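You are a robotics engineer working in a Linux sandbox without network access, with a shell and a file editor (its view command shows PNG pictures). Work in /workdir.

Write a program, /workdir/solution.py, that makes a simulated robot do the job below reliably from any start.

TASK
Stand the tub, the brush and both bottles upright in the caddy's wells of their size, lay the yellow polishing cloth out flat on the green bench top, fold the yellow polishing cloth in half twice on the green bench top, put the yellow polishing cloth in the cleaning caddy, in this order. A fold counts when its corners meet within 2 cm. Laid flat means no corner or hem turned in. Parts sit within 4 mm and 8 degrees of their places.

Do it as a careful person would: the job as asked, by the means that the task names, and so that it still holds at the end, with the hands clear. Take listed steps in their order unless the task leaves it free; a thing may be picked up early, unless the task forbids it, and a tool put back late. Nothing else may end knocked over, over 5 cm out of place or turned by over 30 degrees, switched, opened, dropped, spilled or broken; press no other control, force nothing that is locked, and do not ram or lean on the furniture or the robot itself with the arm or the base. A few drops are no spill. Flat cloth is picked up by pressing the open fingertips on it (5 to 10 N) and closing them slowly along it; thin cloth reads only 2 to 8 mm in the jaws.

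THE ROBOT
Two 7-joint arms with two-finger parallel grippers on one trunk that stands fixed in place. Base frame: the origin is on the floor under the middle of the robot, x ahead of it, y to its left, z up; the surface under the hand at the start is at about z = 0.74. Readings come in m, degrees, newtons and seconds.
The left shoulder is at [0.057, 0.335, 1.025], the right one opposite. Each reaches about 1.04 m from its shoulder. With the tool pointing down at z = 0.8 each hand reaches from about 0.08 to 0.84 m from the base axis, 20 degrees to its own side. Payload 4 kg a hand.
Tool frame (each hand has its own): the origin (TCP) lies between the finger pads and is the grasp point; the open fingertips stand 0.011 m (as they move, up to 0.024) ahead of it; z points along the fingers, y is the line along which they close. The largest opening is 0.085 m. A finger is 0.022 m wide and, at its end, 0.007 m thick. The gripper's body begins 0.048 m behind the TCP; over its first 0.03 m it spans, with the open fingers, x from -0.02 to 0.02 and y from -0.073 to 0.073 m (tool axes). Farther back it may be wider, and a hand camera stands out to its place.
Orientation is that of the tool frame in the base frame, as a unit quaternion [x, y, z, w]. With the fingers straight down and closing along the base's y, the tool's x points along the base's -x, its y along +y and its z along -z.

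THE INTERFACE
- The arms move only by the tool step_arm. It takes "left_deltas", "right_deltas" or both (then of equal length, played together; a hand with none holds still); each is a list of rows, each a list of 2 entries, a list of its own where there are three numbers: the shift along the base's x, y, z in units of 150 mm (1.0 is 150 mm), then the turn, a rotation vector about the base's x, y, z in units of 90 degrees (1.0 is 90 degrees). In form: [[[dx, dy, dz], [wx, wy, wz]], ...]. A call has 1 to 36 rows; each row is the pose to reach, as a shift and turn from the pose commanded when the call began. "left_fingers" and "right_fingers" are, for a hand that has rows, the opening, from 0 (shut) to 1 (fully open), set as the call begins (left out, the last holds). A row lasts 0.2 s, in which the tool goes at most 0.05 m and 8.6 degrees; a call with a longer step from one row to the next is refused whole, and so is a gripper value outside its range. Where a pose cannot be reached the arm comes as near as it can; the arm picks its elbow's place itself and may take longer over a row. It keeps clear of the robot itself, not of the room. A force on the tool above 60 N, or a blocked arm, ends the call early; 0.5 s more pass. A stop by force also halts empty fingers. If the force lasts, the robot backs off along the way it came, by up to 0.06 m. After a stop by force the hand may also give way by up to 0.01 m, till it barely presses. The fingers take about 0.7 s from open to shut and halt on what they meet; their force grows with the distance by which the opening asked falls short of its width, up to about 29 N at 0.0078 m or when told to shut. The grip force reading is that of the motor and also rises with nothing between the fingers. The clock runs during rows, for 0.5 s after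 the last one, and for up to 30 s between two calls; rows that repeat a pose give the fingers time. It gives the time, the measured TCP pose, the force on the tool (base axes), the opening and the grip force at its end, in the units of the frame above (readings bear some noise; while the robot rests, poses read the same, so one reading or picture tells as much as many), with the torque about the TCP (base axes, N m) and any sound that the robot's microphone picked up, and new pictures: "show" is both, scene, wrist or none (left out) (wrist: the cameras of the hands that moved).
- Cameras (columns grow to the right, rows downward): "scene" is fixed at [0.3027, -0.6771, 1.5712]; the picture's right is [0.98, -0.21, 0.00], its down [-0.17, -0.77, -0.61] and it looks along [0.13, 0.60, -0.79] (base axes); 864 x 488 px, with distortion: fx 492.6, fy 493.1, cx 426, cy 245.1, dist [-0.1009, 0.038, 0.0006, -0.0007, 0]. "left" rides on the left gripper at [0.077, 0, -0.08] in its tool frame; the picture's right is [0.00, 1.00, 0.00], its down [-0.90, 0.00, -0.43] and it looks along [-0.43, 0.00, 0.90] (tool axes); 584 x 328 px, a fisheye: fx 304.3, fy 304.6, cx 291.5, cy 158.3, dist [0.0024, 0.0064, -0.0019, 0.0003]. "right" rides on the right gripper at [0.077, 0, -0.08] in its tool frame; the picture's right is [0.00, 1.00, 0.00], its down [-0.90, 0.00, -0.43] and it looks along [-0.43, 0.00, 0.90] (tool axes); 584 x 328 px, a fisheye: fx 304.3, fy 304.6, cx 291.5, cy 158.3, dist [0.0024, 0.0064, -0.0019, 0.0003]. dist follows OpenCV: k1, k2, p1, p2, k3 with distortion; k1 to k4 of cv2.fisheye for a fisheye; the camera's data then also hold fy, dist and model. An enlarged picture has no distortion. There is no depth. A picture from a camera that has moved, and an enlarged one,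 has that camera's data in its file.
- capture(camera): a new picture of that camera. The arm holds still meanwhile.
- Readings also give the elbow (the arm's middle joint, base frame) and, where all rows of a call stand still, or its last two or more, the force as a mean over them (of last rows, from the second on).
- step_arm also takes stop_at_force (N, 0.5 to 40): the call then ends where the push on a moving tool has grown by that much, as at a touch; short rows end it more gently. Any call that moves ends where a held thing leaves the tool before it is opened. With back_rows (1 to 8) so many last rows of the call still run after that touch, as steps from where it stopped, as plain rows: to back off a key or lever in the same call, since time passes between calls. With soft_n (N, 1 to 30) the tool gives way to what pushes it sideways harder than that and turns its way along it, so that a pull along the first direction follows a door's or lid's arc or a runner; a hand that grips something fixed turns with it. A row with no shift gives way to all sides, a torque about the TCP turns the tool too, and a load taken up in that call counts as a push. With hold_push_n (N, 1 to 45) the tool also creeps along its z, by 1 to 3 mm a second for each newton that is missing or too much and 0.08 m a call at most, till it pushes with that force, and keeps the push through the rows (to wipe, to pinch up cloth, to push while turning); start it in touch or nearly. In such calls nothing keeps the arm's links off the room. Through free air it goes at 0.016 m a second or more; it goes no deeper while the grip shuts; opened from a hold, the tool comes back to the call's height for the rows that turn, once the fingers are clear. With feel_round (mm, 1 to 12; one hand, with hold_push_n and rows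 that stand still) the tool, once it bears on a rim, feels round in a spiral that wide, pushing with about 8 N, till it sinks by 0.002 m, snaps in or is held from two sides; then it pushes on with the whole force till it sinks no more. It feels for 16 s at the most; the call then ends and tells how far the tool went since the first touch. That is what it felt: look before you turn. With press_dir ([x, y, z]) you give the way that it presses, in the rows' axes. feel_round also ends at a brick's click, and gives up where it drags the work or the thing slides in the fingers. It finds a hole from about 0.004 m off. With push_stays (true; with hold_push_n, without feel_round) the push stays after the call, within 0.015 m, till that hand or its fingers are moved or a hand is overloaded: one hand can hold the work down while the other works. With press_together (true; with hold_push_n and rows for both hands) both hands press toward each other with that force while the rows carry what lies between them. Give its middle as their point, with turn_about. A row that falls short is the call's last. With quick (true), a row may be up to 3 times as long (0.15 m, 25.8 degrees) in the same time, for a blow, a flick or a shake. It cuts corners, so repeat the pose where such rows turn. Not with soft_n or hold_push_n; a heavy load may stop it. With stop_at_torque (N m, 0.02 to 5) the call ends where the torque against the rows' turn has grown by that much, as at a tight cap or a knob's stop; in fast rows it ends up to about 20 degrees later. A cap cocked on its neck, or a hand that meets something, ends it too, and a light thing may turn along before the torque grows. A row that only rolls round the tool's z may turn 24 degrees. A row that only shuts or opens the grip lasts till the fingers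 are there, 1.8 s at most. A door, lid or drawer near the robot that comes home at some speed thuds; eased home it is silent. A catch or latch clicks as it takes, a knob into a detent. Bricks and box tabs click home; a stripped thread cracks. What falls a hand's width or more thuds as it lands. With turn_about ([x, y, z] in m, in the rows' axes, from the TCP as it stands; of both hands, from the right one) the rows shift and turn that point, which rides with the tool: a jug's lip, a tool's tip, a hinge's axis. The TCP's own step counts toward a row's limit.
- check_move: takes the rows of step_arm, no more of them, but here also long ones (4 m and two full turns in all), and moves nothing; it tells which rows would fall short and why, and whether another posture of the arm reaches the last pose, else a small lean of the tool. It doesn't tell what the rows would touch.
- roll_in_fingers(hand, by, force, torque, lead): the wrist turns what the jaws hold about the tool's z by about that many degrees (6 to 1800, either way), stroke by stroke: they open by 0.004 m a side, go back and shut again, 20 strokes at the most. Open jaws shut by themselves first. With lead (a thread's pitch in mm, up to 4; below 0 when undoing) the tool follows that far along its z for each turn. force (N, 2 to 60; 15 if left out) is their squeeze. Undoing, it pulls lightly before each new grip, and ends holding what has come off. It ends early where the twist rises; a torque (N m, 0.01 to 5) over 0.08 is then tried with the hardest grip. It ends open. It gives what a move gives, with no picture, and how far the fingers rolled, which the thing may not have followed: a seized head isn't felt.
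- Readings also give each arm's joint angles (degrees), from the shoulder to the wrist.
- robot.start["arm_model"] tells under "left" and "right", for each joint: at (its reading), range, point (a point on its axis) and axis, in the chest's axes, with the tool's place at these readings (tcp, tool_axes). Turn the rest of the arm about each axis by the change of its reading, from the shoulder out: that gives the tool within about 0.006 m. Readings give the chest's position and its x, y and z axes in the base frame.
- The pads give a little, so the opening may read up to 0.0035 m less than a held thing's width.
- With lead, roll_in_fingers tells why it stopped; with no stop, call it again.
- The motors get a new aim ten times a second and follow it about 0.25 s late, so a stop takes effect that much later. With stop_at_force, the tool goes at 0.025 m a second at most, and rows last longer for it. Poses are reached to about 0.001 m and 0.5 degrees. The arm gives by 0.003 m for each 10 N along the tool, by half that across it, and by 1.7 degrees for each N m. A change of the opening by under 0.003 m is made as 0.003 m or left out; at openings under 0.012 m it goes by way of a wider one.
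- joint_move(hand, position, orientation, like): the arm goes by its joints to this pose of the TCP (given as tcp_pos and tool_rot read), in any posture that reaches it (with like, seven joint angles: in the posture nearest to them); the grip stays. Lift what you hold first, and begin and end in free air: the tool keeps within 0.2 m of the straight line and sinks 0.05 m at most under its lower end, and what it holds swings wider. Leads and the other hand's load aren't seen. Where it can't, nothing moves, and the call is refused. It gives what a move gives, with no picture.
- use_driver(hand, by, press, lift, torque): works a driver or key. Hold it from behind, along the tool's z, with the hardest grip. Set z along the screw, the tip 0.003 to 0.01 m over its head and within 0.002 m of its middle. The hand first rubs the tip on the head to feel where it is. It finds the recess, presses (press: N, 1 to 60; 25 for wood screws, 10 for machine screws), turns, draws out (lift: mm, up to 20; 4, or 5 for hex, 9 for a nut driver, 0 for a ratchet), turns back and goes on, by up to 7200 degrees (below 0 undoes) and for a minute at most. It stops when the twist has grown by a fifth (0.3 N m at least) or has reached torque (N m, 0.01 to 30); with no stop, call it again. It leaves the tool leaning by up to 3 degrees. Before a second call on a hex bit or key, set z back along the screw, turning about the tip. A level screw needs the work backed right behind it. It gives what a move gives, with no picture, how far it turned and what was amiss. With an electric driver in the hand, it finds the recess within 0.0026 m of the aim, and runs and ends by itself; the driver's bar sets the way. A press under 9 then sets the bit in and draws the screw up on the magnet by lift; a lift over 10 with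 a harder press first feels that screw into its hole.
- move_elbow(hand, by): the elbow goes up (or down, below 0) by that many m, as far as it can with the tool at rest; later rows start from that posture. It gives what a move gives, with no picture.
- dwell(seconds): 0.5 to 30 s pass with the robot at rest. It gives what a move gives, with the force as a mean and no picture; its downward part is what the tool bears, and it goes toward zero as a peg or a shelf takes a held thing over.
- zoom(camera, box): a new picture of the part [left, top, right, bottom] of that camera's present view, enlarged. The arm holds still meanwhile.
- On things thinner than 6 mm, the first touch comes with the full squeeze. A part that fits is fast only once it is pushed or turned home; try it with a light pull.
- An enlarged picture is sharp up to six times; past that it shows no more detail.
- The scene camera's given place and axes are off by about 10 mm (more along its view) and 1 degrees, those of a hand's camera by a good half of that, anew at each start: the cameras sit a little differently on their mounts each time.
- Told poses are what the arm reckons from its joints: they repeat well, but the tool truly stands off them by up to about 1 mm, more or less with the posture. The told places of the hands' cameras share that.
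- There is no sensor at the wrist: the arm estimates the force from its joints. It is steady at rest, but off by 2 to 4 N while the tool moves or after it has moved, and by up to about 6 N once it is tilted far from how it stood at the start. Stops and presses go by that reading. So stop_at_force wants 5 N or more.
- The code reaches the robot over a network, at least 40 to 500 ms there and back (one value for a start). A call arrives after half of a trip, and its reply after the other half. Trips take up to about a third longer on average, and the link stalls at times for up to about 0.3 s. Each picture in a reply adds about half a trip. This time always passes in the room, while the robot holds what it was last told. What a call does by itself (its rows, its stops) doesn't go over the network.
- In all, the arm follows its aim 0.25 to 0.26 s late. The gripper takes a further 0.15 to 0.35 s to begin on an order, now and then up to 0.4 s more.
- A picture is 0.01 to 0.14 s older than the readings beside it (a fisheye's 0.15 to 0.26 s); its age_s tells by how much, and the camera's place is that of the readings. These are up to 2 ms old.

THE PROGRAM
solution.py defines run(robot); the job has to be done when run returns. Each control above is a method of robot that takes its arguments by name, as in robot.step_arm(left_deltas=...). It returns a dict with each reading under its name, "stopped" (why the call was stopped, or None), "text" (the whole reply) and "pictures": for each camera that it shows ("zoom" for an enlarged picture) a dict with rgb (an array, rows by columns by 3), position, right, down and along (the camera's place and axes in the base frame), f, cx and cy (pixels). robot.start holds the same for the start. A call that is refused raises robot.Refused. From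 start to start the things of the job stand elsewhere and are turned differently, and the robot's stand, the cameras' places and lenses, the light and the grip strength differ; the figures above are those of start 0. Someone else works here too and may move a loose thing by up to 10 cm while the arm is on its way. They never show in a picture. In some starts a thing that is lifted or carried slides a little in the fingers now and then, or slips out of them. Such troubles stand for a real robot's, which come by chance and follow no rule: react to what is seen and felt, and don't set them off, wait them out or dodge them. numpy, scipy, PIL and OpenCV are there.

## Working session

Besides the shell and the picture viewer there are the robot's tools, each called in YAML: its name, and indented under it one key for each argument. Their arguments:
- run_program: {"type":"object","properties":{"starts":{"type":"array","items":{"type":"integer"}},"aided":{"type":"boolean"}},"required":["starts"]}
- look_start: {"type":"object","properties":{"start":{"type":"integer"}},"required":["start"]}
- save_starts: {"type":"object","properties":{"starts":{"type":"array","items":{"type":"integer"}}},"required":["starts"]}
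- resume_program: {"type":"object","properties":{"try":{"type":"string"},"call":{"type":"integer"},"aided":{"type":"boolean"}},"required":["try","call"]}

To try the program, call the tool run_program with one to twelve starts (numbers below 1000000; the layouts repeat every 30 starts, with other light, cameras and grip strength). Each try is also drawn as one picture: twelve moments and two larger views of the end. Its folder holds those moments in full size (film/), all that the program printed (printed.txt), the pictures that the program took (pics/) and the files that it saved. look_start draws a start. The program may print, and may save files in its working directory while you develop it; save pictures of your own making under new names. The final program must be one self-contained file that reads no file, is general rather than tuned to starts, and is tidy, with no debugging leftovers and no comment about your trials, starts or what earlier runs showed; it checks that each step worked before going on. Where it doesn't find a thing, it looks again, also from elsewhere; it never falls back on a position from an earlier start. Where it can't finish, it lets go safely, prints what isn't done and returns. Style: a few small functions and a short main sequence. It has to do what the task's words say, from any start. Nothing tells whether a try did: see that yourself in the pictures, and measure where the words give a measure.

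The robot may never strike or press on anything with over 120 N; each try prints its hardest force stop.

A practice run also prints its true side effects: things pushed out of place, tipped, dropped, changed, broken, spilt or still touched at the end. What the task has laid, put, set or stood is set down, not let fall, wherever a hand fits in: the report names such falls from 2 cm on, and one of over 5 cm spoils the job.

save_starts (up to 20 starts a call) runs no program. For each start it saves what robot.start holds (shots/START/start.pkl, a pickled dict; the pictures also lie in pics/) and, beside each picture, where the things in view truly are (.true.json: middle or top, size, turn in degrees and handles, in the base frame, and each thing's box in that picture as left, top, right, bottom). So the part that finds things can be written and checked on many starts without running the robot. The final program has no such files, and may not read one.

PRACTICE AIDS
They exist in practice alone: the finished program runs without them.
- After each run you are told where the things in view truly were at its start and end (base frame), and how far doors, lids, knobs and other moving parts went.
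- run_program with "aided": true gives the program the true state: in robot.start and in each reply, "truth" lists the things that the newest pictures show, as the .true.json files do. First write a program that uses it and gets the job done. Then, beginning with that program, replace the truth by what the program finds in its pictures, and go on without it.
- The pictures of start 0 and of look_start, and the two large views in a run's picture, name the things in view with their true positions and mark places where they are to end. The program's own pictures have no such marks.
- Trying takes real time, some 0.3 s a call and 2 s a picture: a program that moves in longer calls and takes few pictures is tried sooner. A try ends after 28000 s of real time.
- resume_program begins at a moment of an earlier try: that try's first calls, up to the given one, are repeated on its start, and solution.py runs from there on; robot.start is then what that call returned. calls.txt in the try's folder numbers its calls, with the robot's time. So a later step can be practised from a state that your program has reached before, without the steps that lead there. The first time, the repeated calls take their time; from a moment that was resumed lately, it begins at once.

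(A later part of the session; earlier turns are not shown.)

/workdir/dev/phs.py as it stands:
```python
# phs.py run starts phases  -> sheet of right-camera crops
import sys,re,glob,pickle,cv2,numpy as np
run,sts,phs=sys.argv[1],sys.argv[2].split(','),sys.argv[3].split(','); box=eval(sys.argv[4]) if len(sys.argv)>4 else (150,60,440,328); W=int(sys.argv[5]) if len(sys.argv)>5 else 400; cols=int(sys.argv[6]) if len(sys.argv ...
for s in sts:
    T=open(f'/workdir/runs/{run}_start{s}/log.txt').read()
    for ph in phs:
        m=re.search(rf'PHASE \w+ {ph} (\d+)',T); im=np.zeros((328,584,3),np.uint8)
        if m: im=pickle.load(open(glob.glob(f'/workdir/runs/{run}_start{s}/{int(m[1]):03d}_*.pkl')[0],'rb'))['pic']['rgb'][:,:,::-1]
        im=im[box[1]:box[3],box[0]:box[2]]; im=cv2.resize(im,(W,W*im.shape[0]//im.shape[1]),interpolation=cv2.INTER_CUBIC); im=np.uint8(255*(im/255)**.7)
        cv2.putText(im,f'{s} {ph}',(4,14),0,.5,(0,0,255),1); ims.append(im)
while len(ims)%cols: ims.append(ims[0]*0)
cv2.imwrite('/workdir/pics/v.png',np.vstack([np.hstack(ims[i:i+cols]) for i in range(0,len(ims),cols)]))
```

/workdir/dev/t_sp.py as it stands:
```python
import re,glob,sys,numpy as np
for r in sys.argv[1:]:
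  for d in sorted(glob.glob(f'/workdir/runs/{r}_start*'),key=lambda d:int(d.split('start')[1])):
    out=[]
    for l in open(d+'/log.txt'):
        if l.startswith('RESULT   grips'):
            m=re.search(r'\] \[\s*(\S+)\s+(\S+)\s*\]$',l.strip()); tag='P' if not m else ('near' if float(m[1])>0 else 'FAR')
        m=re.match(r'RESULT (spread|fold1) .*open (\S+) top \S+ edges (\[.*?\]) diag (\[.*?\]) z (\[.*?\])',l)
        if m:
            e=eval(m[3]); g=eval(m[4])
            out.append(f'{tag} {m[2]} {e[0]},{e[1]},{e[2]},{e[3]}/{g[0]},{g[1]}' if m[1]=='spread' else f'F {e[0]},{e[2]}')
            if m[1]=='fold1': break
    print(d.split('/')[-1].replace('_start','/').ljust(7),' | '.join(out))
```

run_program:
  starts: [4,5,6,7,8,9,11,12,13,15,17,23]
  aided: true

```text
start 4: the program ran to its end; ended at 277 s after 111 calls; force stops 0; side effects: none; picture: runs/040_start4/film.png
truly, at the start (base frame, m): cleaning caddy middle [0.44, 0.063, 0.754], turned -92.0 degrees; green swab tub middle [0.258, 0.167, 0.78], turned -92.0 degrees; blue screen spray middle [0.252, 0.037, 0.792], turned -92.0 degrees; red keyboard brush middle [0.255, 0.099, 0.78], turned -92.0 degrees; orange dropper bottle middle [0.25, -0.021, 0.779], turned -92.0 degrees; yellow polishing cloth middle [0.395, -0.337, 0.759], its own corners [[0.462, -0.36, 0.741], [0.472, -0.266, 0.741], [0.305, -0.354, 0.741], [0.391, -0.463, 0.741]], 25% lying open; green bench top top [0.53, -0.355, 0.74], turned -90.0 degrees; cleaning caddy top [0.441, 0.097, 0.744], turned -92.0 degrees; bottle tray middle [0.254, 0.079, 0.744], turned -92.0 degrees
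truly, at the end (base frame, m): cleaning caddy middle [0.44, 0.063, 0.754], turned -92.0 degrees; green swab tub middle [0.258, 0.167, 0.78], turned -92.0 degrees; blue screen spray middle [0.252, 0.037, 0.792], turned -92.0 degrees; red keyboard brush middle [0.255, 0.099, 0.78], turned -92.0 degrees; orange dropper bottle middle [0.25, -0.021, 0.779], turned -92.0 degrees; yellow polishing cloth middle [0.425, 0.088, 0.759], its own corners [[0.51, 0.029, 0.747], [0.512, 0.042, 0.749], [0.502, 0.025, 0.75], [0.427, 0.012, 0.745]], 22% lying open; green bench top top [0.53, -0.355, 0.74], turned -90.0 degrees; cleaning caddy top [0.441, 0.097, 0.744], turned -92.0 degrees; bottle tray middle [0.254, 0.079, 0.744], turned -92.0 degrees

start 5: the program ran to its end; ended at 269 s after 107 calls; force stops 0; side effects: none; picture: runs/040_start5/film.png
truly, at the start (base frame, m): cleaning caddy middle [0.555, 0.17, 0.754], turned -90.0 degrees; green swab tub middle [0.361, 0.256, 0.78], turned -90.0 degrees; blue screen spray middle [0.361, 0.126, 0.792], turned -90.0 degrees; red keyboard brush middle [0.361, 0.188, 0.78], turned -90.0 degrees; orange dropper bottle middle [0.36, 0.068, 0.779], turned -90.0 degrees; yellow polishing cloth middle [0.495, -0.237, 0.759], its own corners [[0.562, -0.26, 0.741], [0.572, -0.166, 0.741], [0.405, -0.254, 0.741], [0.491, -0.363, 0.741]], 25% lying open; green bench top top [0.63, -0.255, 0.74], turned -90.0 degrees; cleaning caddy top [0.555, 0.204, 0.744], turned -90.0 degrees; bottle tray middle [0.361, 0.168, 0.744], turned -90.0 degrees
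truly, at the end (base frame, m): cleaning caddy middle [0.555, 0.17, 0.754], turned -90.0 degrees; green swab tub middle [0.361, 0.256, 0.78], turned -90.0 degrees; blue screen spray middle [0.361, 0.126, 0.792], turned -90.0 degrees; red keyboard brush middle [0.361, 0.188, 0.78], turned -90.0 degrees; orange dropper bottle middle [0.36, 0.068, 0.779], turned -90.0 degrees; yellow polishing cloth middle [0.523, 0.228, 0.759], its own corners [[0.48, 0.244, 0.747], [0.578, 0.19, 0.748], [0.594, 0.141, 0.745], [0.511, 0.263, 0.745]], 23% lying open; green bench top top [0.63, -0.255, 0.74], turned -90.0 degrees; cleaning caddy top [0.555, 0.204, 0.744], turned -90.0 degrees; bottle tray middle [0.361, 0.168, 0.744], turned -90.0 degrees

start 6: the program ran to its end; ended at 264 s after 107 calls; force stops 0; side effects: none; picture: runs/040_start6/film.png
truly, at the start (base frame, m): cleaning caddy middle [0.549, 0.18, 0.754], turned -90.0 degrees; green swab tub middle [0.351, 0.28, 0.78], turned -88.0 degrees; blue screen spray middle [0.355, 0.15, 0.792], turned -88.0 degrees; red keyboard brush middle [0.353, 0.212, 0.78], turned -88.0 degrees; orange dropper bottle middle [0.357, 0.092, 0.779], turned -88.0 degrees; yellow polishing cloth middle [0.495, -0.237, 0.759], its own corners [[0.562, -0.26, 0.741], [0.572, -0.166, 0.741], [0.405, -0.254, 0.741], [0.491, -0.363, 0.741]], 25% lying open; green bench top top [0.63, -0.255, 0.74], turned -90.0 degrees; cleaning caddy top [0.549, 0.214, 0.744], turned -90.0 degrees; bottle tray middle [0.354, 0.192, 0.744], turned -88.0 degrees
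truly, at the end (base frame, m): cleaning caddy middle [0.549, 0.18, 0.754], turned -90.0 degrees; green swab tub middle [0.351, 0.28, 0.78], turned -88.0 degrees; blue screen spray middle [0.355, 0.15, 0.792], turned -88.0 degrees; red keyboard brush middle [0.353, 0.212, 0.78], turned -88.0 degrees; orange dropper bottle middle [0.357, 0.092, 0.779], turned -88.0 degrees; yellow polishing cloth middle [0.54, 0.226, 0.75], its own corners [[0.594, 0.141, 0.746], [0.594, 0.141, 0.752], [0.589, 0.146, 0.752], [0.587, 0.153, 0.745]], 24% lying open; green bench top top [0.63, -0.255, 0.74], turned -90.0 degrees; cleaning caddy top [0.549, 0.214, 0.744], turned -90.0 degrees; bottle tray middle [0.354, 0.192, 0.744], turned -88.0 degrees

start 7: the program ran to its end; ended at 289 s after 111 calls; force stops 0; side effects: none; picture: runs/040_start7/film.png
truly, at the start (base frame, m): cleaning caddy middle [0.44, 0.168, 0.754], turned -88.0 degrees; green swab tub middle [0.268, 0.258, 0.78], turned -90.0 degrees; blue screen spray middle [0.268, 0.128, 0.792], turned -90.0 degrees; red keyboard brush middle [0.268, 0.19, 0.78], turned -90.0 degrees; orange dropper bottle middle [0.268, 0.07, 0.779], turned -90.0 degrees; yellow polishing cloth middle [0.395, -0.237, 0.759], its own corners [[0.462, -0.26, 0.741], [0.472, -0.166, 0.741], [0.305, -0.254, 0.741], [0.391, -0.363, 0.741]], 25% lying open; green bench top top [0.53, -0.255, 0.74], turned -90.0 degrees; cleaning caddy top [0.439, 0.202, 0.744], turned -88.0 degrees; bottle tray middle [0.268, 0.17, 0.744], turned -90.0 degrees
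truly, at the end (base frame, m): cleaning caddy middle [0.44, 0.168, 0.754], turned -88.0 degrees; green swab tub middle [0.268, 0.258, 0.78], turned -90.0 degrees; blue screen spray middle [0.268, 0.128, 0.792], turned -90.0 degrees; red keyboard brush middle [0.268, 0.19, 0.78], turned -90.0 degrees; orange dropper bottle middle [0.268, 0.07, 0.779], turned -90.0 degrees; yellow polishing cloth middle [0.433, 0.211, 0.754], its own corners [[0.473, 0.141, 0.745], [0.476, 0.132, 0.746], [0.468, 0.134, 0.748], [0.486, 0.162, 0.745]], 20% lying open; green bench top top [0.53, -0.255, 0.74], turned -90.0 degrees; cleaning caddy top [0.439, 0.202, 0.744], turned -88.0 degrees; bottle tray middle [0.268, 0.17, 0.744], turned -90.0 degrees

start 8: the program ran to its end; ended at 267 s after 110 calls; force stops 0; side effects: none; picture: runs/040_start8/film.png
truly, at the start (base frame, m): cleaning caddy middle [0.6, 0.162, 0.754], turned -90.0 degrees; green swab tub middle [0.403, 0.246, 0.78], turned -90.0 degrees; blue screen spray middle [0.404, 0.116, 0.792], turned -90.0 degrees; red keyboard brush middle [0.404, 0.178, 0.78], turned -90.0 degrees; orange dropper bottle middle [0.405, 0.058, 0.779], turned -90.0 degrees; yellow polishing cloth middle [0.545, -0.237, 0.759], its own corners [[0.612, -0.26, 0.741], [0.622, -0.166, 0.741], [0.455, -0.254, 0.741], [0.541, -0.363, 0.741]], 25% lying open; green bench top top [0.68, -0.255, 0.74], turned -90.0 degrees; cleaning caddy top [0.6, 0.196, 0.744], turned -90.0 degrees; bottle tray middle [0.404, 0.158, 0.744], turned -90.0 degrees
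truly, at the end (base frame, m): cleaning caddy middle [0.6, 0.162, 0.754], turned -90.0 degrees; green swab tub middle [0.403, 0.246, 0.78], turned -90.0 degrees; blue screen spray middle [0.404, 0.116, 0.792], turned -90.0 degrees; red keyboard brush middle [0.404, 0.178, 0.78], turned -90.0 degrees; orange dropper bottle middle [0.405, 0.058, 0.779], turned -90.0 degrees; yellow polishing cloth middle [0.579, 0.202, 0.757], its own corners [[0.635, 0.127, 0.745], [0.653, 0.122, 0.747], [0.653, 0.125, 0.749], [0.528, 0.153, 0.745]], 26% lying open; green bench top top [0.68, -0.255, 0.74], turned -90.0 degrees; cleaning caddy top [0.6, 0.196, 0.744], turned -90.0 degrees; bottle tray middle [0.404, 0.158, 0.744], turned -90.0 degrees

start 9: the program ran to its end; ended at 260 s after 108 calls; force stops 0; side effects: none; picture: runs/040_start9/film.png
truly, at the start (base frame, m): cleaning caddy middle [0.502, 0.157, 0.754], turned -88.0 degrees; green swab tub middle [0.311, 0.287, 0.78], turned -88.0 degrees; blue screen spray middle [0.315, 0.157, 0.792], turned -88.0 degrees; red keyboard brush middle [0.313, 0.219, 0.78], turned -88.0 degrees; orange dropper bottle middle [0.317, 0.099, 0.779], turned -88.0 degrees; yellow polishing cloth middle [0.445, -0.237, 0.759], its own corners [[0.512, -0.26, 0.741], [0.522, -0.166, 0.741], [0.355, -0.254, 0.741], [0.441, -0.363, 0.741]], 25% lying open; green bench top top [0.58, -0.255, 0.74], turned -90.0 degrees; cleaning caddy top [0.501, 0.191, 0.744], turned -88.0 degrees; bottle tray middle [0.314, 0.199, 0.744], turned -88.0 degrees
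truly, at the end (base frame, m): cleaning caddy middle [0.502, 0.157, 0.754], turned -88.0 degrees; green swab tub middle [0.311, 0.287, 0.78], turned -88.0 degrees; blue screen spray middle [0.315, 0.157, 0.792], turned -88.0 degrees; red keyboard brush middle [0.313, 0.219, 0.78], turned -88.0 degrees; orange dropper bottle middle [0.317, 0.099, 0.779], turned -88.0 degrees; yellow polishing cloth middle [0.492, 0.207, 0.753], its own corners [[0.478, 0.205, 0.745], [0.534, 0.122, 0.751], [0.567, 0.124, 0.745], [0.479, 0.207, 0.745]], 24% lying open; green bench top top [0.58, -0.255, 0.74], turned -90.0 degrees; cleaning caddy top [0.501, 0.191, 0.744], turned -88.0 degrees; bottle tray middle [0.314, 0.199, 0.744], turned -88.0 degrees

start 11: the program ran to its end; ended at 257 s after 107 calls; force stops 0; side effects: none; picture: runs/040_start11/film.png
truly, at the start (base frame, m): cleaning caddy middle [0.555, 0.22, 0.754], turned -90.0 degrees; green swab tub middle [0.363, 0.331, 0.78], turned -90.0 degrees; blue screen spray middle [0.362, 0.201, 0.792], turned -90.0 degrees; red keyboard brush middle [0.363, 0.263, 0.78], turned -90.0 degrees; orange dropper bottle middle [0.362, 0.143, 0.779], turned -90.0 degrees; yellow polishing cloth middle [0.495, -0.187, 0.759], its own corners [[0.562, -0.21, 0.741], [0.572, -0.116, 0.741], [0.405, -0.204, 0.741], [0.491, -0.313, 0.741]], 25% lying open; green bench top top [0.63, -0.205, 0.74], turned -90.0 degrees; cleaning caddy top [0.555, 0.254, 0.744], turned -90.0 degrees; bottle tray middle [0.362, 0.243, 0.744], turned -90.0 degrees
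truly, at the end (base frame, m): cleaning caddy middle [0.555, 0.22, 0.754], turned -90.0 degrees; green swab tub middle [0.363, 0.331, 0.78], turned -90.0 degrees; blue screen spray middle [0.362, 0.201, 0.792], turned -90.0 degrees; red keyboard brush middle [0.363, 0.263, 0.78], turned -90.0 degrees; orange dropper bottle middle [0.362, 0.143, 0.779], turned -90.0 degrees; yellow polishing cloth middle [0.565, 0.263, 0.75], its own corners [[0.625, 0.186, 0.745], [0.634, 0.192, 0.749], [0.635, 0.194, 0.75], [0.637, 0.195, 0.746]], 24% lying open; green bench top top [0.63, -0.205, 0.74], turned -90.0 degrees; cleaning caddy top [0.555, 0.254, 0.744], turned -90.0 degrees; bottle tray middle [0.362, 0.243, 0.744], turned -90.0 degrees

start 12: the program ran to its end; ended at 273 s after 111 calls; force stops 0; side effects: none; picture: runs/040_start12/film.png
truly, at the start (base frame, m): cleaning caddy middle [0.443, 0.207, 0.754], turned -91.0 degrees; green swab tub middle [0.257, 0.243, 0.78], turned -93.0 degrees; blue screen spray middle [0.25, 0.113, 0.792], turned -93.0 degrees; red keyboard brush middle [0.253, 0.175, 0.78], turned -93.0 degrees; orange dropper bottle middle [0.247, 0.055, 0.779], turned -93.0 degrees; yellow polishing cloth middle [0.395, -0.237, 0.759], its own corners [[0.462, -0.26, 0.741], [0.472, -0.166, 0.741], [0.305, -0.254, 0.741], [0.391, -0.363, 0.741]], 25% lying open; green bench top top [0.53, -0.255, 0.74], turned -90.0 degrees; cleaning caddy top [0.444, 0.241, 0.744], turned -91.0 degrees; bottle tray middle [0.252, 0.155, 0.744], turned -93.0 degrees
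truly, at the end (base frame, m): cleaning caddy middle [0.443, 0.207, 0.754], turned -91.0 degrees; green swab tub middle [0.257, 0.243, 0.78], turned -93.0 degrees; blue screen spray middle [0.25, 0.113, 0.792], turned -93.0 degrees; red keyboard brush middle [0.253, 0.175, 0.78], turned -93.0 degrees; orange dropper bottle middle [0.247, 0.055, 0.779], turned -93.0 degrees; yellow polishing cloth middle [0.445, 0.249, 0.753], its own corners [[0.513, 0.192, 0.745], [0.518, 0.182, 0.753], [0.498, 0.173, 0.747], [0.429, 0.183, 0.745]], 22% lying open; green bench top top [0.53, -0.255, 0.74], turned -90.0 degrees; cleaning caddy top [0.444, 0.241, 0.744], turned -91.0 degrees; bottle tray middle [0.252, 0.155, 0.744], turned -93.0 degrees

start 13: the program ran to its end; ended at 270 s after 113 calls; force stops 0; side effects: none; picture: runs/040_start13/film.png
truly, at the start (base frame, m): cleaning caddy middle [0.495, 0.158, 0.754], turned -91.0 degrees; green swab tub middle [0.308, 0.288, 0.78], turned -90.0 degrees; blue screen spray middle [0.309, 0.158, 0.792], turned -90.0 degrees; red keyboard brush middle [0.308, 0.22, 0.78], turned -90.0 degrees; orange dropper bottle middle [0.309, 0.1, 0.779], turned -90.0 degrees; yellow polishing cloth middle [0.445, -0.237, 0.759], its own corners [[0.512, -0.26, 0.741], [0.522, -0.166, 0.741], [0.355, -0.254, 0.741], [0.441, -0.363, 0.741]], 25% lying open; green bench top top [0.58, -0.255, 0.74], turned -90.0 degrees; cleaning caddy top [0.496, 0.192, 0.744], turned -91.0 degrees; bottle tray middle [0.308, 0.2, 0.744], turned -90.0 degrees
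truly, at the end (base frame, m): cleaning caddy middle [0.495, 0.158, 0.754], turned -91.0 degrees; green swab tub middle [0.308, 0.288, 0.78], turned -90.0 degrees; blue screen spray middle [0.309, 0.158, 0.792], turned -90.0 degrees; red keyboard brush middle [0.308, 0.22, 0.78], turned -90.0 degrees; orange dropper bottle middle [0.309, 0.1, 0.779], turned -90.0 degrees; yellow polishing cloth middle [0.481, 0.2, 0.751], its own corners [[0.537, 0.118, 0.746], [0.537, 0.112, 0.75], [0.517, 0.113, 0.749], [0.539, 0.121, 0.745]], 24% lying open; green bench top top [0.58, -0.255, 0.74], turned -90.0 degrees; cleaning caddy top [0.496, 0.192, 0.744], turned -91.0 degrees; bottle tray middle [0.308, 0.2, 0.744], turned -90.0 degrees

start 15: the program ran to its end; ended at 282 s after 110 calls; force stops 0; side effects: none; picture: runs/040_start15/film.png
truly, at the start (base frame, m): cleaning caddy middle [0.499, 0.114, 0.754], turned -90.0 degrees; green swab tub middle [0.324, 0.199, 0.78], turned -91.0 degrees; blue screen spray middle [0.32, 0.069, 0.792], turned -91.0 degrees; red keyboard brush middle [0.322, 0.131, 0.78], turned -91.0 degrees; orange dropper bottle middle [0.319, 0.011, 0.779], turned -91.0 degrees; yellow polishing cloth middle [0.445, -0.287, 0.759], its own corners [[0.512, -0.31, 0.741], [0.522, -0.216, 0.741], [0.355, -0.304, 0.741], [0.441, -0.413, 0.741]], 25% lying open; green bench top top [0.58, -0.305, 0.74], turned -90.0 degrees; cleaning caddy top [0.5, 0.148, 0.744], turned -90.0 degrees; bottle tray middle [0.321, 0.111, 0.744], turned -91.0 degrees
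truly, at the end (base frame, m): cleaning caddy middle [0.499, 0.114, 0.754], turned -90.0 degrees; green swab tub middle [0.324, 0.199, 0.78], turned -91.0 degrees; blue screen spray middle [0.32, 0.069, 0.792], turned -91.0 degrees; red keyboard brush middle [0.322, 0.131, 0.78], turned -91.0 degrees; orange dropper bottle middle [0.319, 0.011, 0.779], turned -91.0 degrees; yellow polishing cloth middle [0.506, 0.152, 0.753], its own corners [[0.563, 0.083, 0.746], [0.568, 0.086, 0.748], [0.572, 0.092, 0.75], [0.587, 0.093, 0.746]], 23% lying open; green bench top top [0.58, -0.305, 0.74], turned -90.0 degrees; cleaning caddy top [0.5, 0.148, 0.744], turned -90.0 degrees; bottle tray middle [0.321, 0.111, 0.744], turned -91.0 degrees

start 17: the program ran to its end; ended at 295 s after 107 calls; force stops 0; side effects: none; picture: runs/040_start17/film.png
truly, at the start (base frame, m): cleaning caddy middle [0.543, 0.221, 0.754], turned -87.0 degrees; green swab tub middle [0.362, 0.31, 0.78], turned -94.0 degrees; blue screen spray middle [0.353, 0.18, 0.792], turned -94.0 degrees; red keyboard brush middle [0.357, 0.242, 0.78], turned -94.0 degrees; orange dropper bottle middle [0.349, 0.122, 0.779], turned -94.0 degrees; yellow polishing cloth middle [0.495, -0.187, 0.759], its own corners [[0.562, -0.21, 0.741], [0.572, -0.116, 0.741], [0.405, -0.204, 0.741], [0.491, -0.313, 0.741]], 25% lying open; green bench top top [0.63, -0.205, 0.74], turned -90.0 degrees; cleaning caddy top [0.542, 0.255, 0.744], turned -87.0 degrees; bottle tray middle [0.356, 0.222, 0.744], turned -94.0 degrees
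truly, at the end (base frame, m): cleaning caddy middle [0.543, 0.221, 0.754], turned -87.0 degrees; green swab tub middle [0.362, 0.31, 0.78], turned -94.0 degrees; blue screen spray middle [0.353, 0.18, 0.792], turned -94.0 degrees; red keyboard brush middle [0.357, 0.242, 0.78], turned -94.0 degrees; orange dropper bottle middle [0.349, 0.122, 0.779], turned -94.0 degrees; yellow polishing cloth middle [0.529, 0.266, 0.756], its own corners [[0.62, 0.214, 0.745], [0.618, 0.21, 0.751], [0.608, 0.205, 0.748], [0.507, 0.305, 0.745]], 23% lying open; green bench top top [0.63, -0.205, 0.74], turned -90.0 degrees; cleaning caddy top [0.542, 0.255, 0.744], turned -87.0 degrees; bottle tray middle [0.356, 0.222, 0.744], turned -94.0 degrees

start 23: the program ran to its end; ended at 259 s after 107 calls; force stops 0; side effects: none; picture: runs/040_start23/film.png
truly, at the start (base frame, m): cleaning caddy middle [0.505, 0.27, 0.754], turned -90.0 degrees; green swab tub middle [0.331, 0.367, 0.78], turned -91.0 degrees; blue screen spray middle [0.329, 0.237, 0.792], turned -91.0 degrees; red keyboard brush middle [0.33, 0.299, 0.78], turned -91.0 degrees; orange dropper bottle middle [0.327, 0.179, 0.779], turned -91.0 degrees; yellow polishing cloth middle [0.445, -0.137, 0.759], its own corners [[0.512, -0.16, 0.741], [0.522, -0.066, 0.741], [0.355, -0.154, 0.741], [0.441, -0.263, 0.741]], 25% lying open; green bench top top [0.58, -0.155, 0.74], turned -90.0 degrees; cleaning caddy top [0.505, 0.304, 0.744], turned -90.0 degrees; bottle tray middle [0.33, 0.279, 0.744], turned -91.0 degrees
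truly, at the end (base frame, m): cleaning caddy middle [0.505, 0.27, 0.754], turned -90.0 degrees; green swab tub middle [0.331, 0.367, 0.78], turned -91.0 degrees; blue screen spray middle [0.329, 0.237, 0.792], turned -91.0 degrees; red keyboard brush middle [0.33, 0.299, 0.78], turned -91.0 degrees; orange dropper bottle middle [0.327, 0.179, 0.779], turned -91.0 degrees; yellow polishing cloth middle [0.491, 0.305, 0.753], its own corners [[0.536, 0.24, 0.745], [0.588, 0.25, 0.745], [0.572, 0.248, 0.758], [0.492, 0.197, 0.745]], 29% lying open; green bench top top [0.58, -0.155, 0.74], turned -90.0 degrees; cleaning caddy top [0.505, 0.304, 0.744], turned -90.0 degrees; bottle tray middle [0.33, 0.279, 0.744], turned -91.0 degrees
```

```bash
cd /workdir; python3 dev/t_fl.py 040 | grep -v 'lpinched\|tlift\|before' | cut -c1-130; python3 dev/t_sp.py 040; python3 dev/phs.py 040 4,5,6,7,8,9,11,12,13,15,17,23 hpress,lpinched,tpinched "(150,110,440,300)" 300 6
```

```text
== 4 ['(0.06, 0.037) (0, 0.016, 0)'] []
   pinched a [ -14  -17 -303 -301] v [-4  2  2 -1] z [ 1  1  9 16] max 288 hand -298 g4.6/33 9.1/33
   done    a [ -8 -11 -15  -5] v [-7  0 -2 -5] z [ 2  1 15 15] max 15
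   hpress  a [-10 -13 -14  -5] v [-20 -13 -14 -19] z [3 1 6 7] max 11
   tpinched a [-27 -11 -40 -25] v [-15 -10 -12 -15] z [ 1  1 11  4] max 30 hand -42 g0.0/23 5.6/22
   thang   a [ 19 205   0  11] v [-83 -77 -80 -82] z [191   5 210 199] max 209 hand 0 g0.0/23 5.3/21
   tlaid   a [ 10 -37   3  16] v [-85 -91 -80 -80] z [ 5  5 21 11] max 54
   topen   a [ 50 -33  42  52] v [-75 -92 -78 -62] z [ 7  5 10  9] max 90
   tdone   a [ 50 -33  42  52] v [-75 -92 -79 -62] z [ 7  5 10  9] max 90
== 5 ['(0.06, 0.037) (25, 0.021, 0.06)'] []
   pinched a [ -21  -18 -298 -298] v [-17  -4   3  -4] z [ 1  1  9 17] max 280 hand -298 g4.4/43 4.0/43
   done    a [-11  -6 -16 -11] v [-22  -5 -12 -19] z [ 1  1 13 14] max 19
   hpress  a [-11  -4  -9  -7] v [-24  -6 -13 -20] z [1 0 3 1] max 18
   tpinched a [-23 -12 -31 -16] v [-20  -4  -9 -16] z [ 5  1  7 10] max 20 hand -35 g3.5/42 10.3/43
   thang   a [114 164  10  66] v [ 44  51 -69 -34] z [ 96  46 200 144] max 204 hand 0 g3.5/43 10.3/43
   tlaid   a [-74 -43  15   2] v [ 45  57 -69 -16] z [ 7  5 20  8] max 144
   topen   a [-96 -65  16   1] v [ 37  55 -66 -18] z [7 5 5 8] max 151
   tdone   a [-97 -66  18   1] v [ 36  55 -67 -18] z [7 5 5 8] max 153
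== 6 ['(0.07, 0.043) (25, 0.021, 0.06)'] []
   pinched a [ -12  -15 -295 -296] v [-6  0  4 -3] z [ 1  1 10 12] max 284 hand -296 g6.1/9 3.8/2
   done    a [ -8 -11 -11 -10] v [-6  0 -1 -5] z [ 2  1 15 14] max 14
   hpress  a [ -8 -11  -8  -5] v [-6  0 -1 -4] z [1 0 3 2] max 7
   tpinched a [-21 -14 -38 -21] v [ 0 11 -1  0] z [ 2  1 10 11] max 28 hand -54 g6.4/17 6.4/16
   thang   a [22 45  7 11] v [-69 -31 -70 -68] z [188 165 203 199] max 54 hand 0 g6.4/16 6.1/15
   tlaid   a [32 33 12 30] v [-71 -56 -71 -69] z [14  7 22 26] max 29
   topen   a [37 31 33 37] v [-80 -67 -74 -79] z [ 6  5 12 12] max 15
   tdone   a [38 31 33 38] v [-79 -67 -74 -79] z [ 6  5 12 12] max 15
== 7 ['(0.07, 0.043) (0, 0.016, 0)'] []
   pinched a [ -12  -15 -298 -299] v [-6  0  1 -3] z [ 1  1  9 14] max 286 hand -298 g5.5/25 5.3/23
   done    a [-11 -15 -14 -12] v [-5  0 -3 -7] z [ 2  1 17 16] max 17
   hpress  a [-12 -15 -10  -8] v [-6  0 -3 -7] z [1 0 2 1] max 9
   tpinched a [-28 -31 -43 -24] v [-3  2 -5 -6] z [2 1 6 5] max 19 hand -53 g13.2/32 6.5/12
   thang   a [32 46  9 26] v [-66 -48 -73 -72] z [178 164 201 184] max 47 hand 0 g11.5/28 6.0/11
   tlaid   a [17 27  3 18] v [-65 -45 -73 -73] z [ 5  7 12  7] max 37
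   topen   a [23 36 18 26] v [-67 -46 -74 -76] z [5 6 9 8] max 33
   tdone   a [23 36 18 26] v [-67 -46 -74 -76] z [5 5 8 6] max 33
== 8 ['(0.06, 0.037) (25, 0.021, 0.06)'] []
   pinched a [ -13  -16 -299 -298] v [-6 -2  1 -3] z [ 1  1 11 17] max 286 hand -298 g4.4/39 4.0/39
   done    a [-10 -14 -16 -10] v [-7 -2 -6 -9] z [ 2  1 13 15] max 16
   hpress  a [-10 -14  -8  -6] v [ -8  -2  -6 -10] z [1 0 3 2] max 11
   tpinched a [-37 -20 -37 -36] v [ -6   6  -8 -10] z [1 1 6 3] max 23 hand -47 g2.0/39 10.8/34
   thang   a [ 16 205   9  13] v [-70 -43 -73 -75] z [194   5 201 197] max 199 hand 0 g2.0/39 10.8/34
   tlaid   a [  9 -92   7   8] v [-72 -46 -73 -76] z [ 7  5 15 11] max 104
   topen   a [ 15 -92  33  33] v [-73 -47 -75 -78] z [5 5 9 7] max 128
   tdone   a [ 15 -92  33  33] v [-73 -47 -75 -78] z [5 5 9 7] max 128
== 9 ['(0.06, 0.037) (0, 0.016, 0)'] []
   pinched a [ -12  -17 -299 -300] v [-3  2  2 -3] z [ 1  1 10 15] max 287 hand -299 g7.0/16 4.1/35
   done    a [ -9 -13 -14 -11] v [-3  2  1 -3] z [ 2  1 14 15] max 14
   hpress  a [ -9 -13  -8  -7] v [-3  3  1 -2] z [1 0 3 2] max 8
   tpinched a [-19 -14 -34 -21] v [ 1  7  0 -1] z [3 1 5 5] max 21 hand -49 g6.7/29 10.7/35
   thang   a [77 91 11 54] v [ -1  11 -70 -54] z [132 118 198 155] max 115 hand 0 g6.7/28 10.4/34
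   tlaid   a [-49 -48  15  13] v [  4   7 -70 -71] z [5 5 9 8] max 98
   topen   a [-42 -41  48  15] v [ 10  12 -72 -72] z [ 5  5  5 13] max 121
   tdone   a [-42 -41  47  14] v [ 10  12 -72 -74] z [ 5  5  5 11] max 120
== 11 ['(0.06, 0.037) (35, 0.029, 0.05)'] []
   pinched a [ -17  -20 -304 -305] v [-12  -5   1  -1] z [ 1  1  8 39] max 290 hand -303 g11.5/22 3.6/4
   done    a [-15 -17 -14 -14] v [-15  -8 -11 -13] z [ 1  1 14 11] max 13
   hpress  a [-15 -17 -11 -12] v [-15  -8 -11 -13] z [1 0 2 2] max 7
   tpinched a [-34 -36 -32 -33] v [-15  -8  -9 -13] z [2 1 4 3] max 8 hand -47 g10.3/20 12.7/20
   thang   a [18 23 11 14] v [-75 -67 -69 -72] z [192 187 199 196] max 12 hand 0 g9.6/19 12.4/19
   tlaid   a [16 23 18 19] v [-75 -68 -70 -72] z [19 16 32 29] max 16
   topen   a [49 61 59 58] v [-74 -65 -66 -68] z [ 5  6 10  9] max 15
   tdone   a [49 61 59 58] v [-74 -65 -66 -68] z [ 5  6 10  9] max 15
== 12 ['(0.07, 0.043) (0, 0.016, 0)'] []
   pinched a [ -13  -17 -309 -302] v [-7 -3  2 -2] z [ 1  1  4 16] max 296 hand -299 g7.3/16 10.5/27
   done    a [  3  -2 -12  -1] v [-7 -3 -4 -8] z [ 2  1 18 16] max 22
   hpress  a [ 3 -2 -1  3] v [-7 -3 -5 -9] z [1 0 3 2] max 7
   tpinched a [-13 -17 -40 -14] v [ -7  -2 -11  -9] z [3 1 9 7] max 28 hand -51 g6.7/17 7.3/23
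   thang   a [32 33  2 23] v [-70 -68 -75 -71] z [179 178 209 188] max 33 hand 0 g6.7/18 7.3/23
   tlaid   a [ 29 -21   3  29] v [-65 -64 -74 -71] z [ 5  5 19  9] max 50
   topen   a [ 61 -23  46  66] v [-52 -61 -71 -62] z [ 5  5  7 13] max 89
   tdone   a [ 61 -23  46  66] v [-52 -61 -71 -62] z [ 5  5  7 13] max 89
== 13 ['(0.07, 0.043) (25, 0.021, 0.06)'] []
   pinched a [ -16  -17 -302 -305] v [-4  1  0 -1] z [ 1  1 13 22] max 290 hand -300 g8.0/23 11.9/23
   done    a [-14 -16 -21 -14] v [-5  0 -7 -7] z [ 2  1 10 10] max 12
   hpress  a [-13 -15 -19 -13] v [-5  1 -7 -8] z [1 0 4 2] max 9
   tpinched a [-42 -43 -53 -41] v [-2  3 -4 -4] z [ 2  1 11  4] max 16 hand -53 g6.3/17 8.0/16
   thang   a [17 19  1 12] v [-69 -66 -74 -73] z [193 191 209 198] max 20 hand 0 g6.3/16 7.7/16
   tlaid   a [15 17  1 14] v [-70 -67 -74 -75] z [ 9  7 24 16] max 24
   topen   a [35 37 15 35] v [-78 -75 -83 -84] z [ 6  5  9 10] max 23
   tdone   a [35 37 15 35] v [-78 -75 -83 -84] z [ 6  5  9 10] max 23
== 15 ['(0.07, 0.043) (35, 0.029, 0.05)'] []
   pinched a [ -14  -18 -299 -299] v [-2  2  3 -3] z [ 1  1  9 14] max 285 hand -298 g5.6/14 5.2/15
   done    a [-13 -17 -13 -15] v [-4  1 -1 -7] z [ 2  1 15 14] max 15
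   hpress  a [-13 -17 -10 -11] v [-4  1 -1 -8] z [1 0 3 2] max 10
   tpinched a [-42 -33 -39 -40] v [-3  2 -2 -7] z [1 1 5 5] max 12 hand -55 g4.8/23 6.7/17
   thang   a [13 24 10 11] v [-72 -68 -70 -74] z [197 186 200 199] max 18 hand 0 g4.4/23 6.7/18
   tlaid   a [16 36 17 16] v [-74 -70 -71 -75] z [28 13 32 31] max 27
   topen   a [56 79 64 60] v [-69 -59 -60 -66] z [ 6  6 10  8] max 26
   tdone   a [56 79 64 60] v [-69 -59 -60 -66] z [ 6  6 10  8] max 26
== 17 ['(0.07, 0.043) (35, 0.029, 0.05)'] []
   pinched a [ -15  -17 -298 -299] v [-3 -1  2 -3] z [ 2  1  9 14] max 284 hand -299 g4.8/21 3.6/40
   done    a [-13 -14 -15 -12] v [-4  0 -2 -5] z [ 2  1 14 16] max 15
   hpress  a [-13 -14 -13  -8] v [-4  0 -2 -5] z [1 0 3 2] max 8
   tpinched a [-23  -7 -40 -23] v [-3 14 -2 -3] z [ 1  2  8 11] max 36 hand -56 g4.8/25 6.4/23
   thang   a [ 34 129  10  22] v [-72  52 -70 -71] z [176  81 200 188] max 170 hand 0 g4.5/24 6.4/23
   tlaid   a [ 29 -43  16  30] v [-70  47 -70 -73] z [ 5  5 32 22] max 141
   topen   a [ 65 -44  53  63] v [-48  46 -56 -51] z [ 5  5  8 11] max 144
   tdone   a [ 66 -43  54  64] v [-48  47 -57 -52] z [ 5  5  8 11] max 146
== 23 ['(0.06, 0.037) (35, 0.029, 0.05)'] []
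   pinched a [ -17  -20 -301 -301] v [-14  -9   2  10] z [ 1  1 17 29] max 286 hand -301 g10.1/43 3.2/43
   done    a [ -8 -13 -15 -11] v [-15  -9 -15 -15] z [ 2  1 13  6] max 13
   hpress  a [ -8 -13 -13  -9] v [-15  -9 -15 -17] z [1 0 3 2] max 8
   tpinched a [-17 -21 -36 -17] v [-13  -8 -17 -17] z [2 1 4 4] max 19 hand -50 g3.5/10 10.9/41
   thang   a [ 37 205  13  33] v [-68 -92 -72 -68] z [173   5 197 177] max 195 hand 0 g3.5/10 10.5/40
   tlaid   a [ 11 -31  15  27] v [ -71 -112  -71  -70] z [ 5  5 27 12] max 72
   topen   a [ 12 -31  48  64] v [ -68 -112  -60  -58] z [ 5  5 18  6] max 109
   tdone   a [ 12 -31  48  64] v [ -68 -112  -60  -58] z [ 5  5 18  5] max 109
040/4   P 0.84 286,309,188,279/345,400 | near 0.98 308,311,309,312/442,434 | F 7,4
040/5   P 0.96 315,315,299,291/436,426 | near 0.98 311,313,305,311/440,436 | F 7,7
040/6   P 0.95 309,309,306,294/440,423 | near 0.99 309,312,309,314/442,436 | F 6,3
040/7   P 0.96 312,312,304,299/440,427 | near 1.0 310,312,306,312/439,436 | F 6,3
040/8   P 0.95 309,313,303,296/437,427 | near 0.99 310,312,310,309/441,436 | F 6,5
040/9   P 0.96 310,315,307,294/441,425 | near 0.99 309,313,309,315/444,436 | F 7,5
040/11  P 0.94 310,313,295,298/434,426 | near 0.98 302,311,300,312/438,428 | F 7,5
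040/12  P 0.96 311,315,306,295/441,427 | near 1.0 308,314,307,313/442,435 | F 6,5
040/13  P 0.94 311,312,300,293/436,424 | near 0.99 309,313,308,311/441,436 | F 6,4
040/15  P 0.95 310,314,303,295/440,424 | near 0.99 308,311,308,313/441,435 | F 5,6
040/17  P 0.97 315,313,297,304/440,429 | near 0.99 308,311,307,316/442,435 | F 4,7
040/23  P 0.94 308,313,306,284/435,421 | near 0.99 310,312,309,310/441,436 | F 7,6
```

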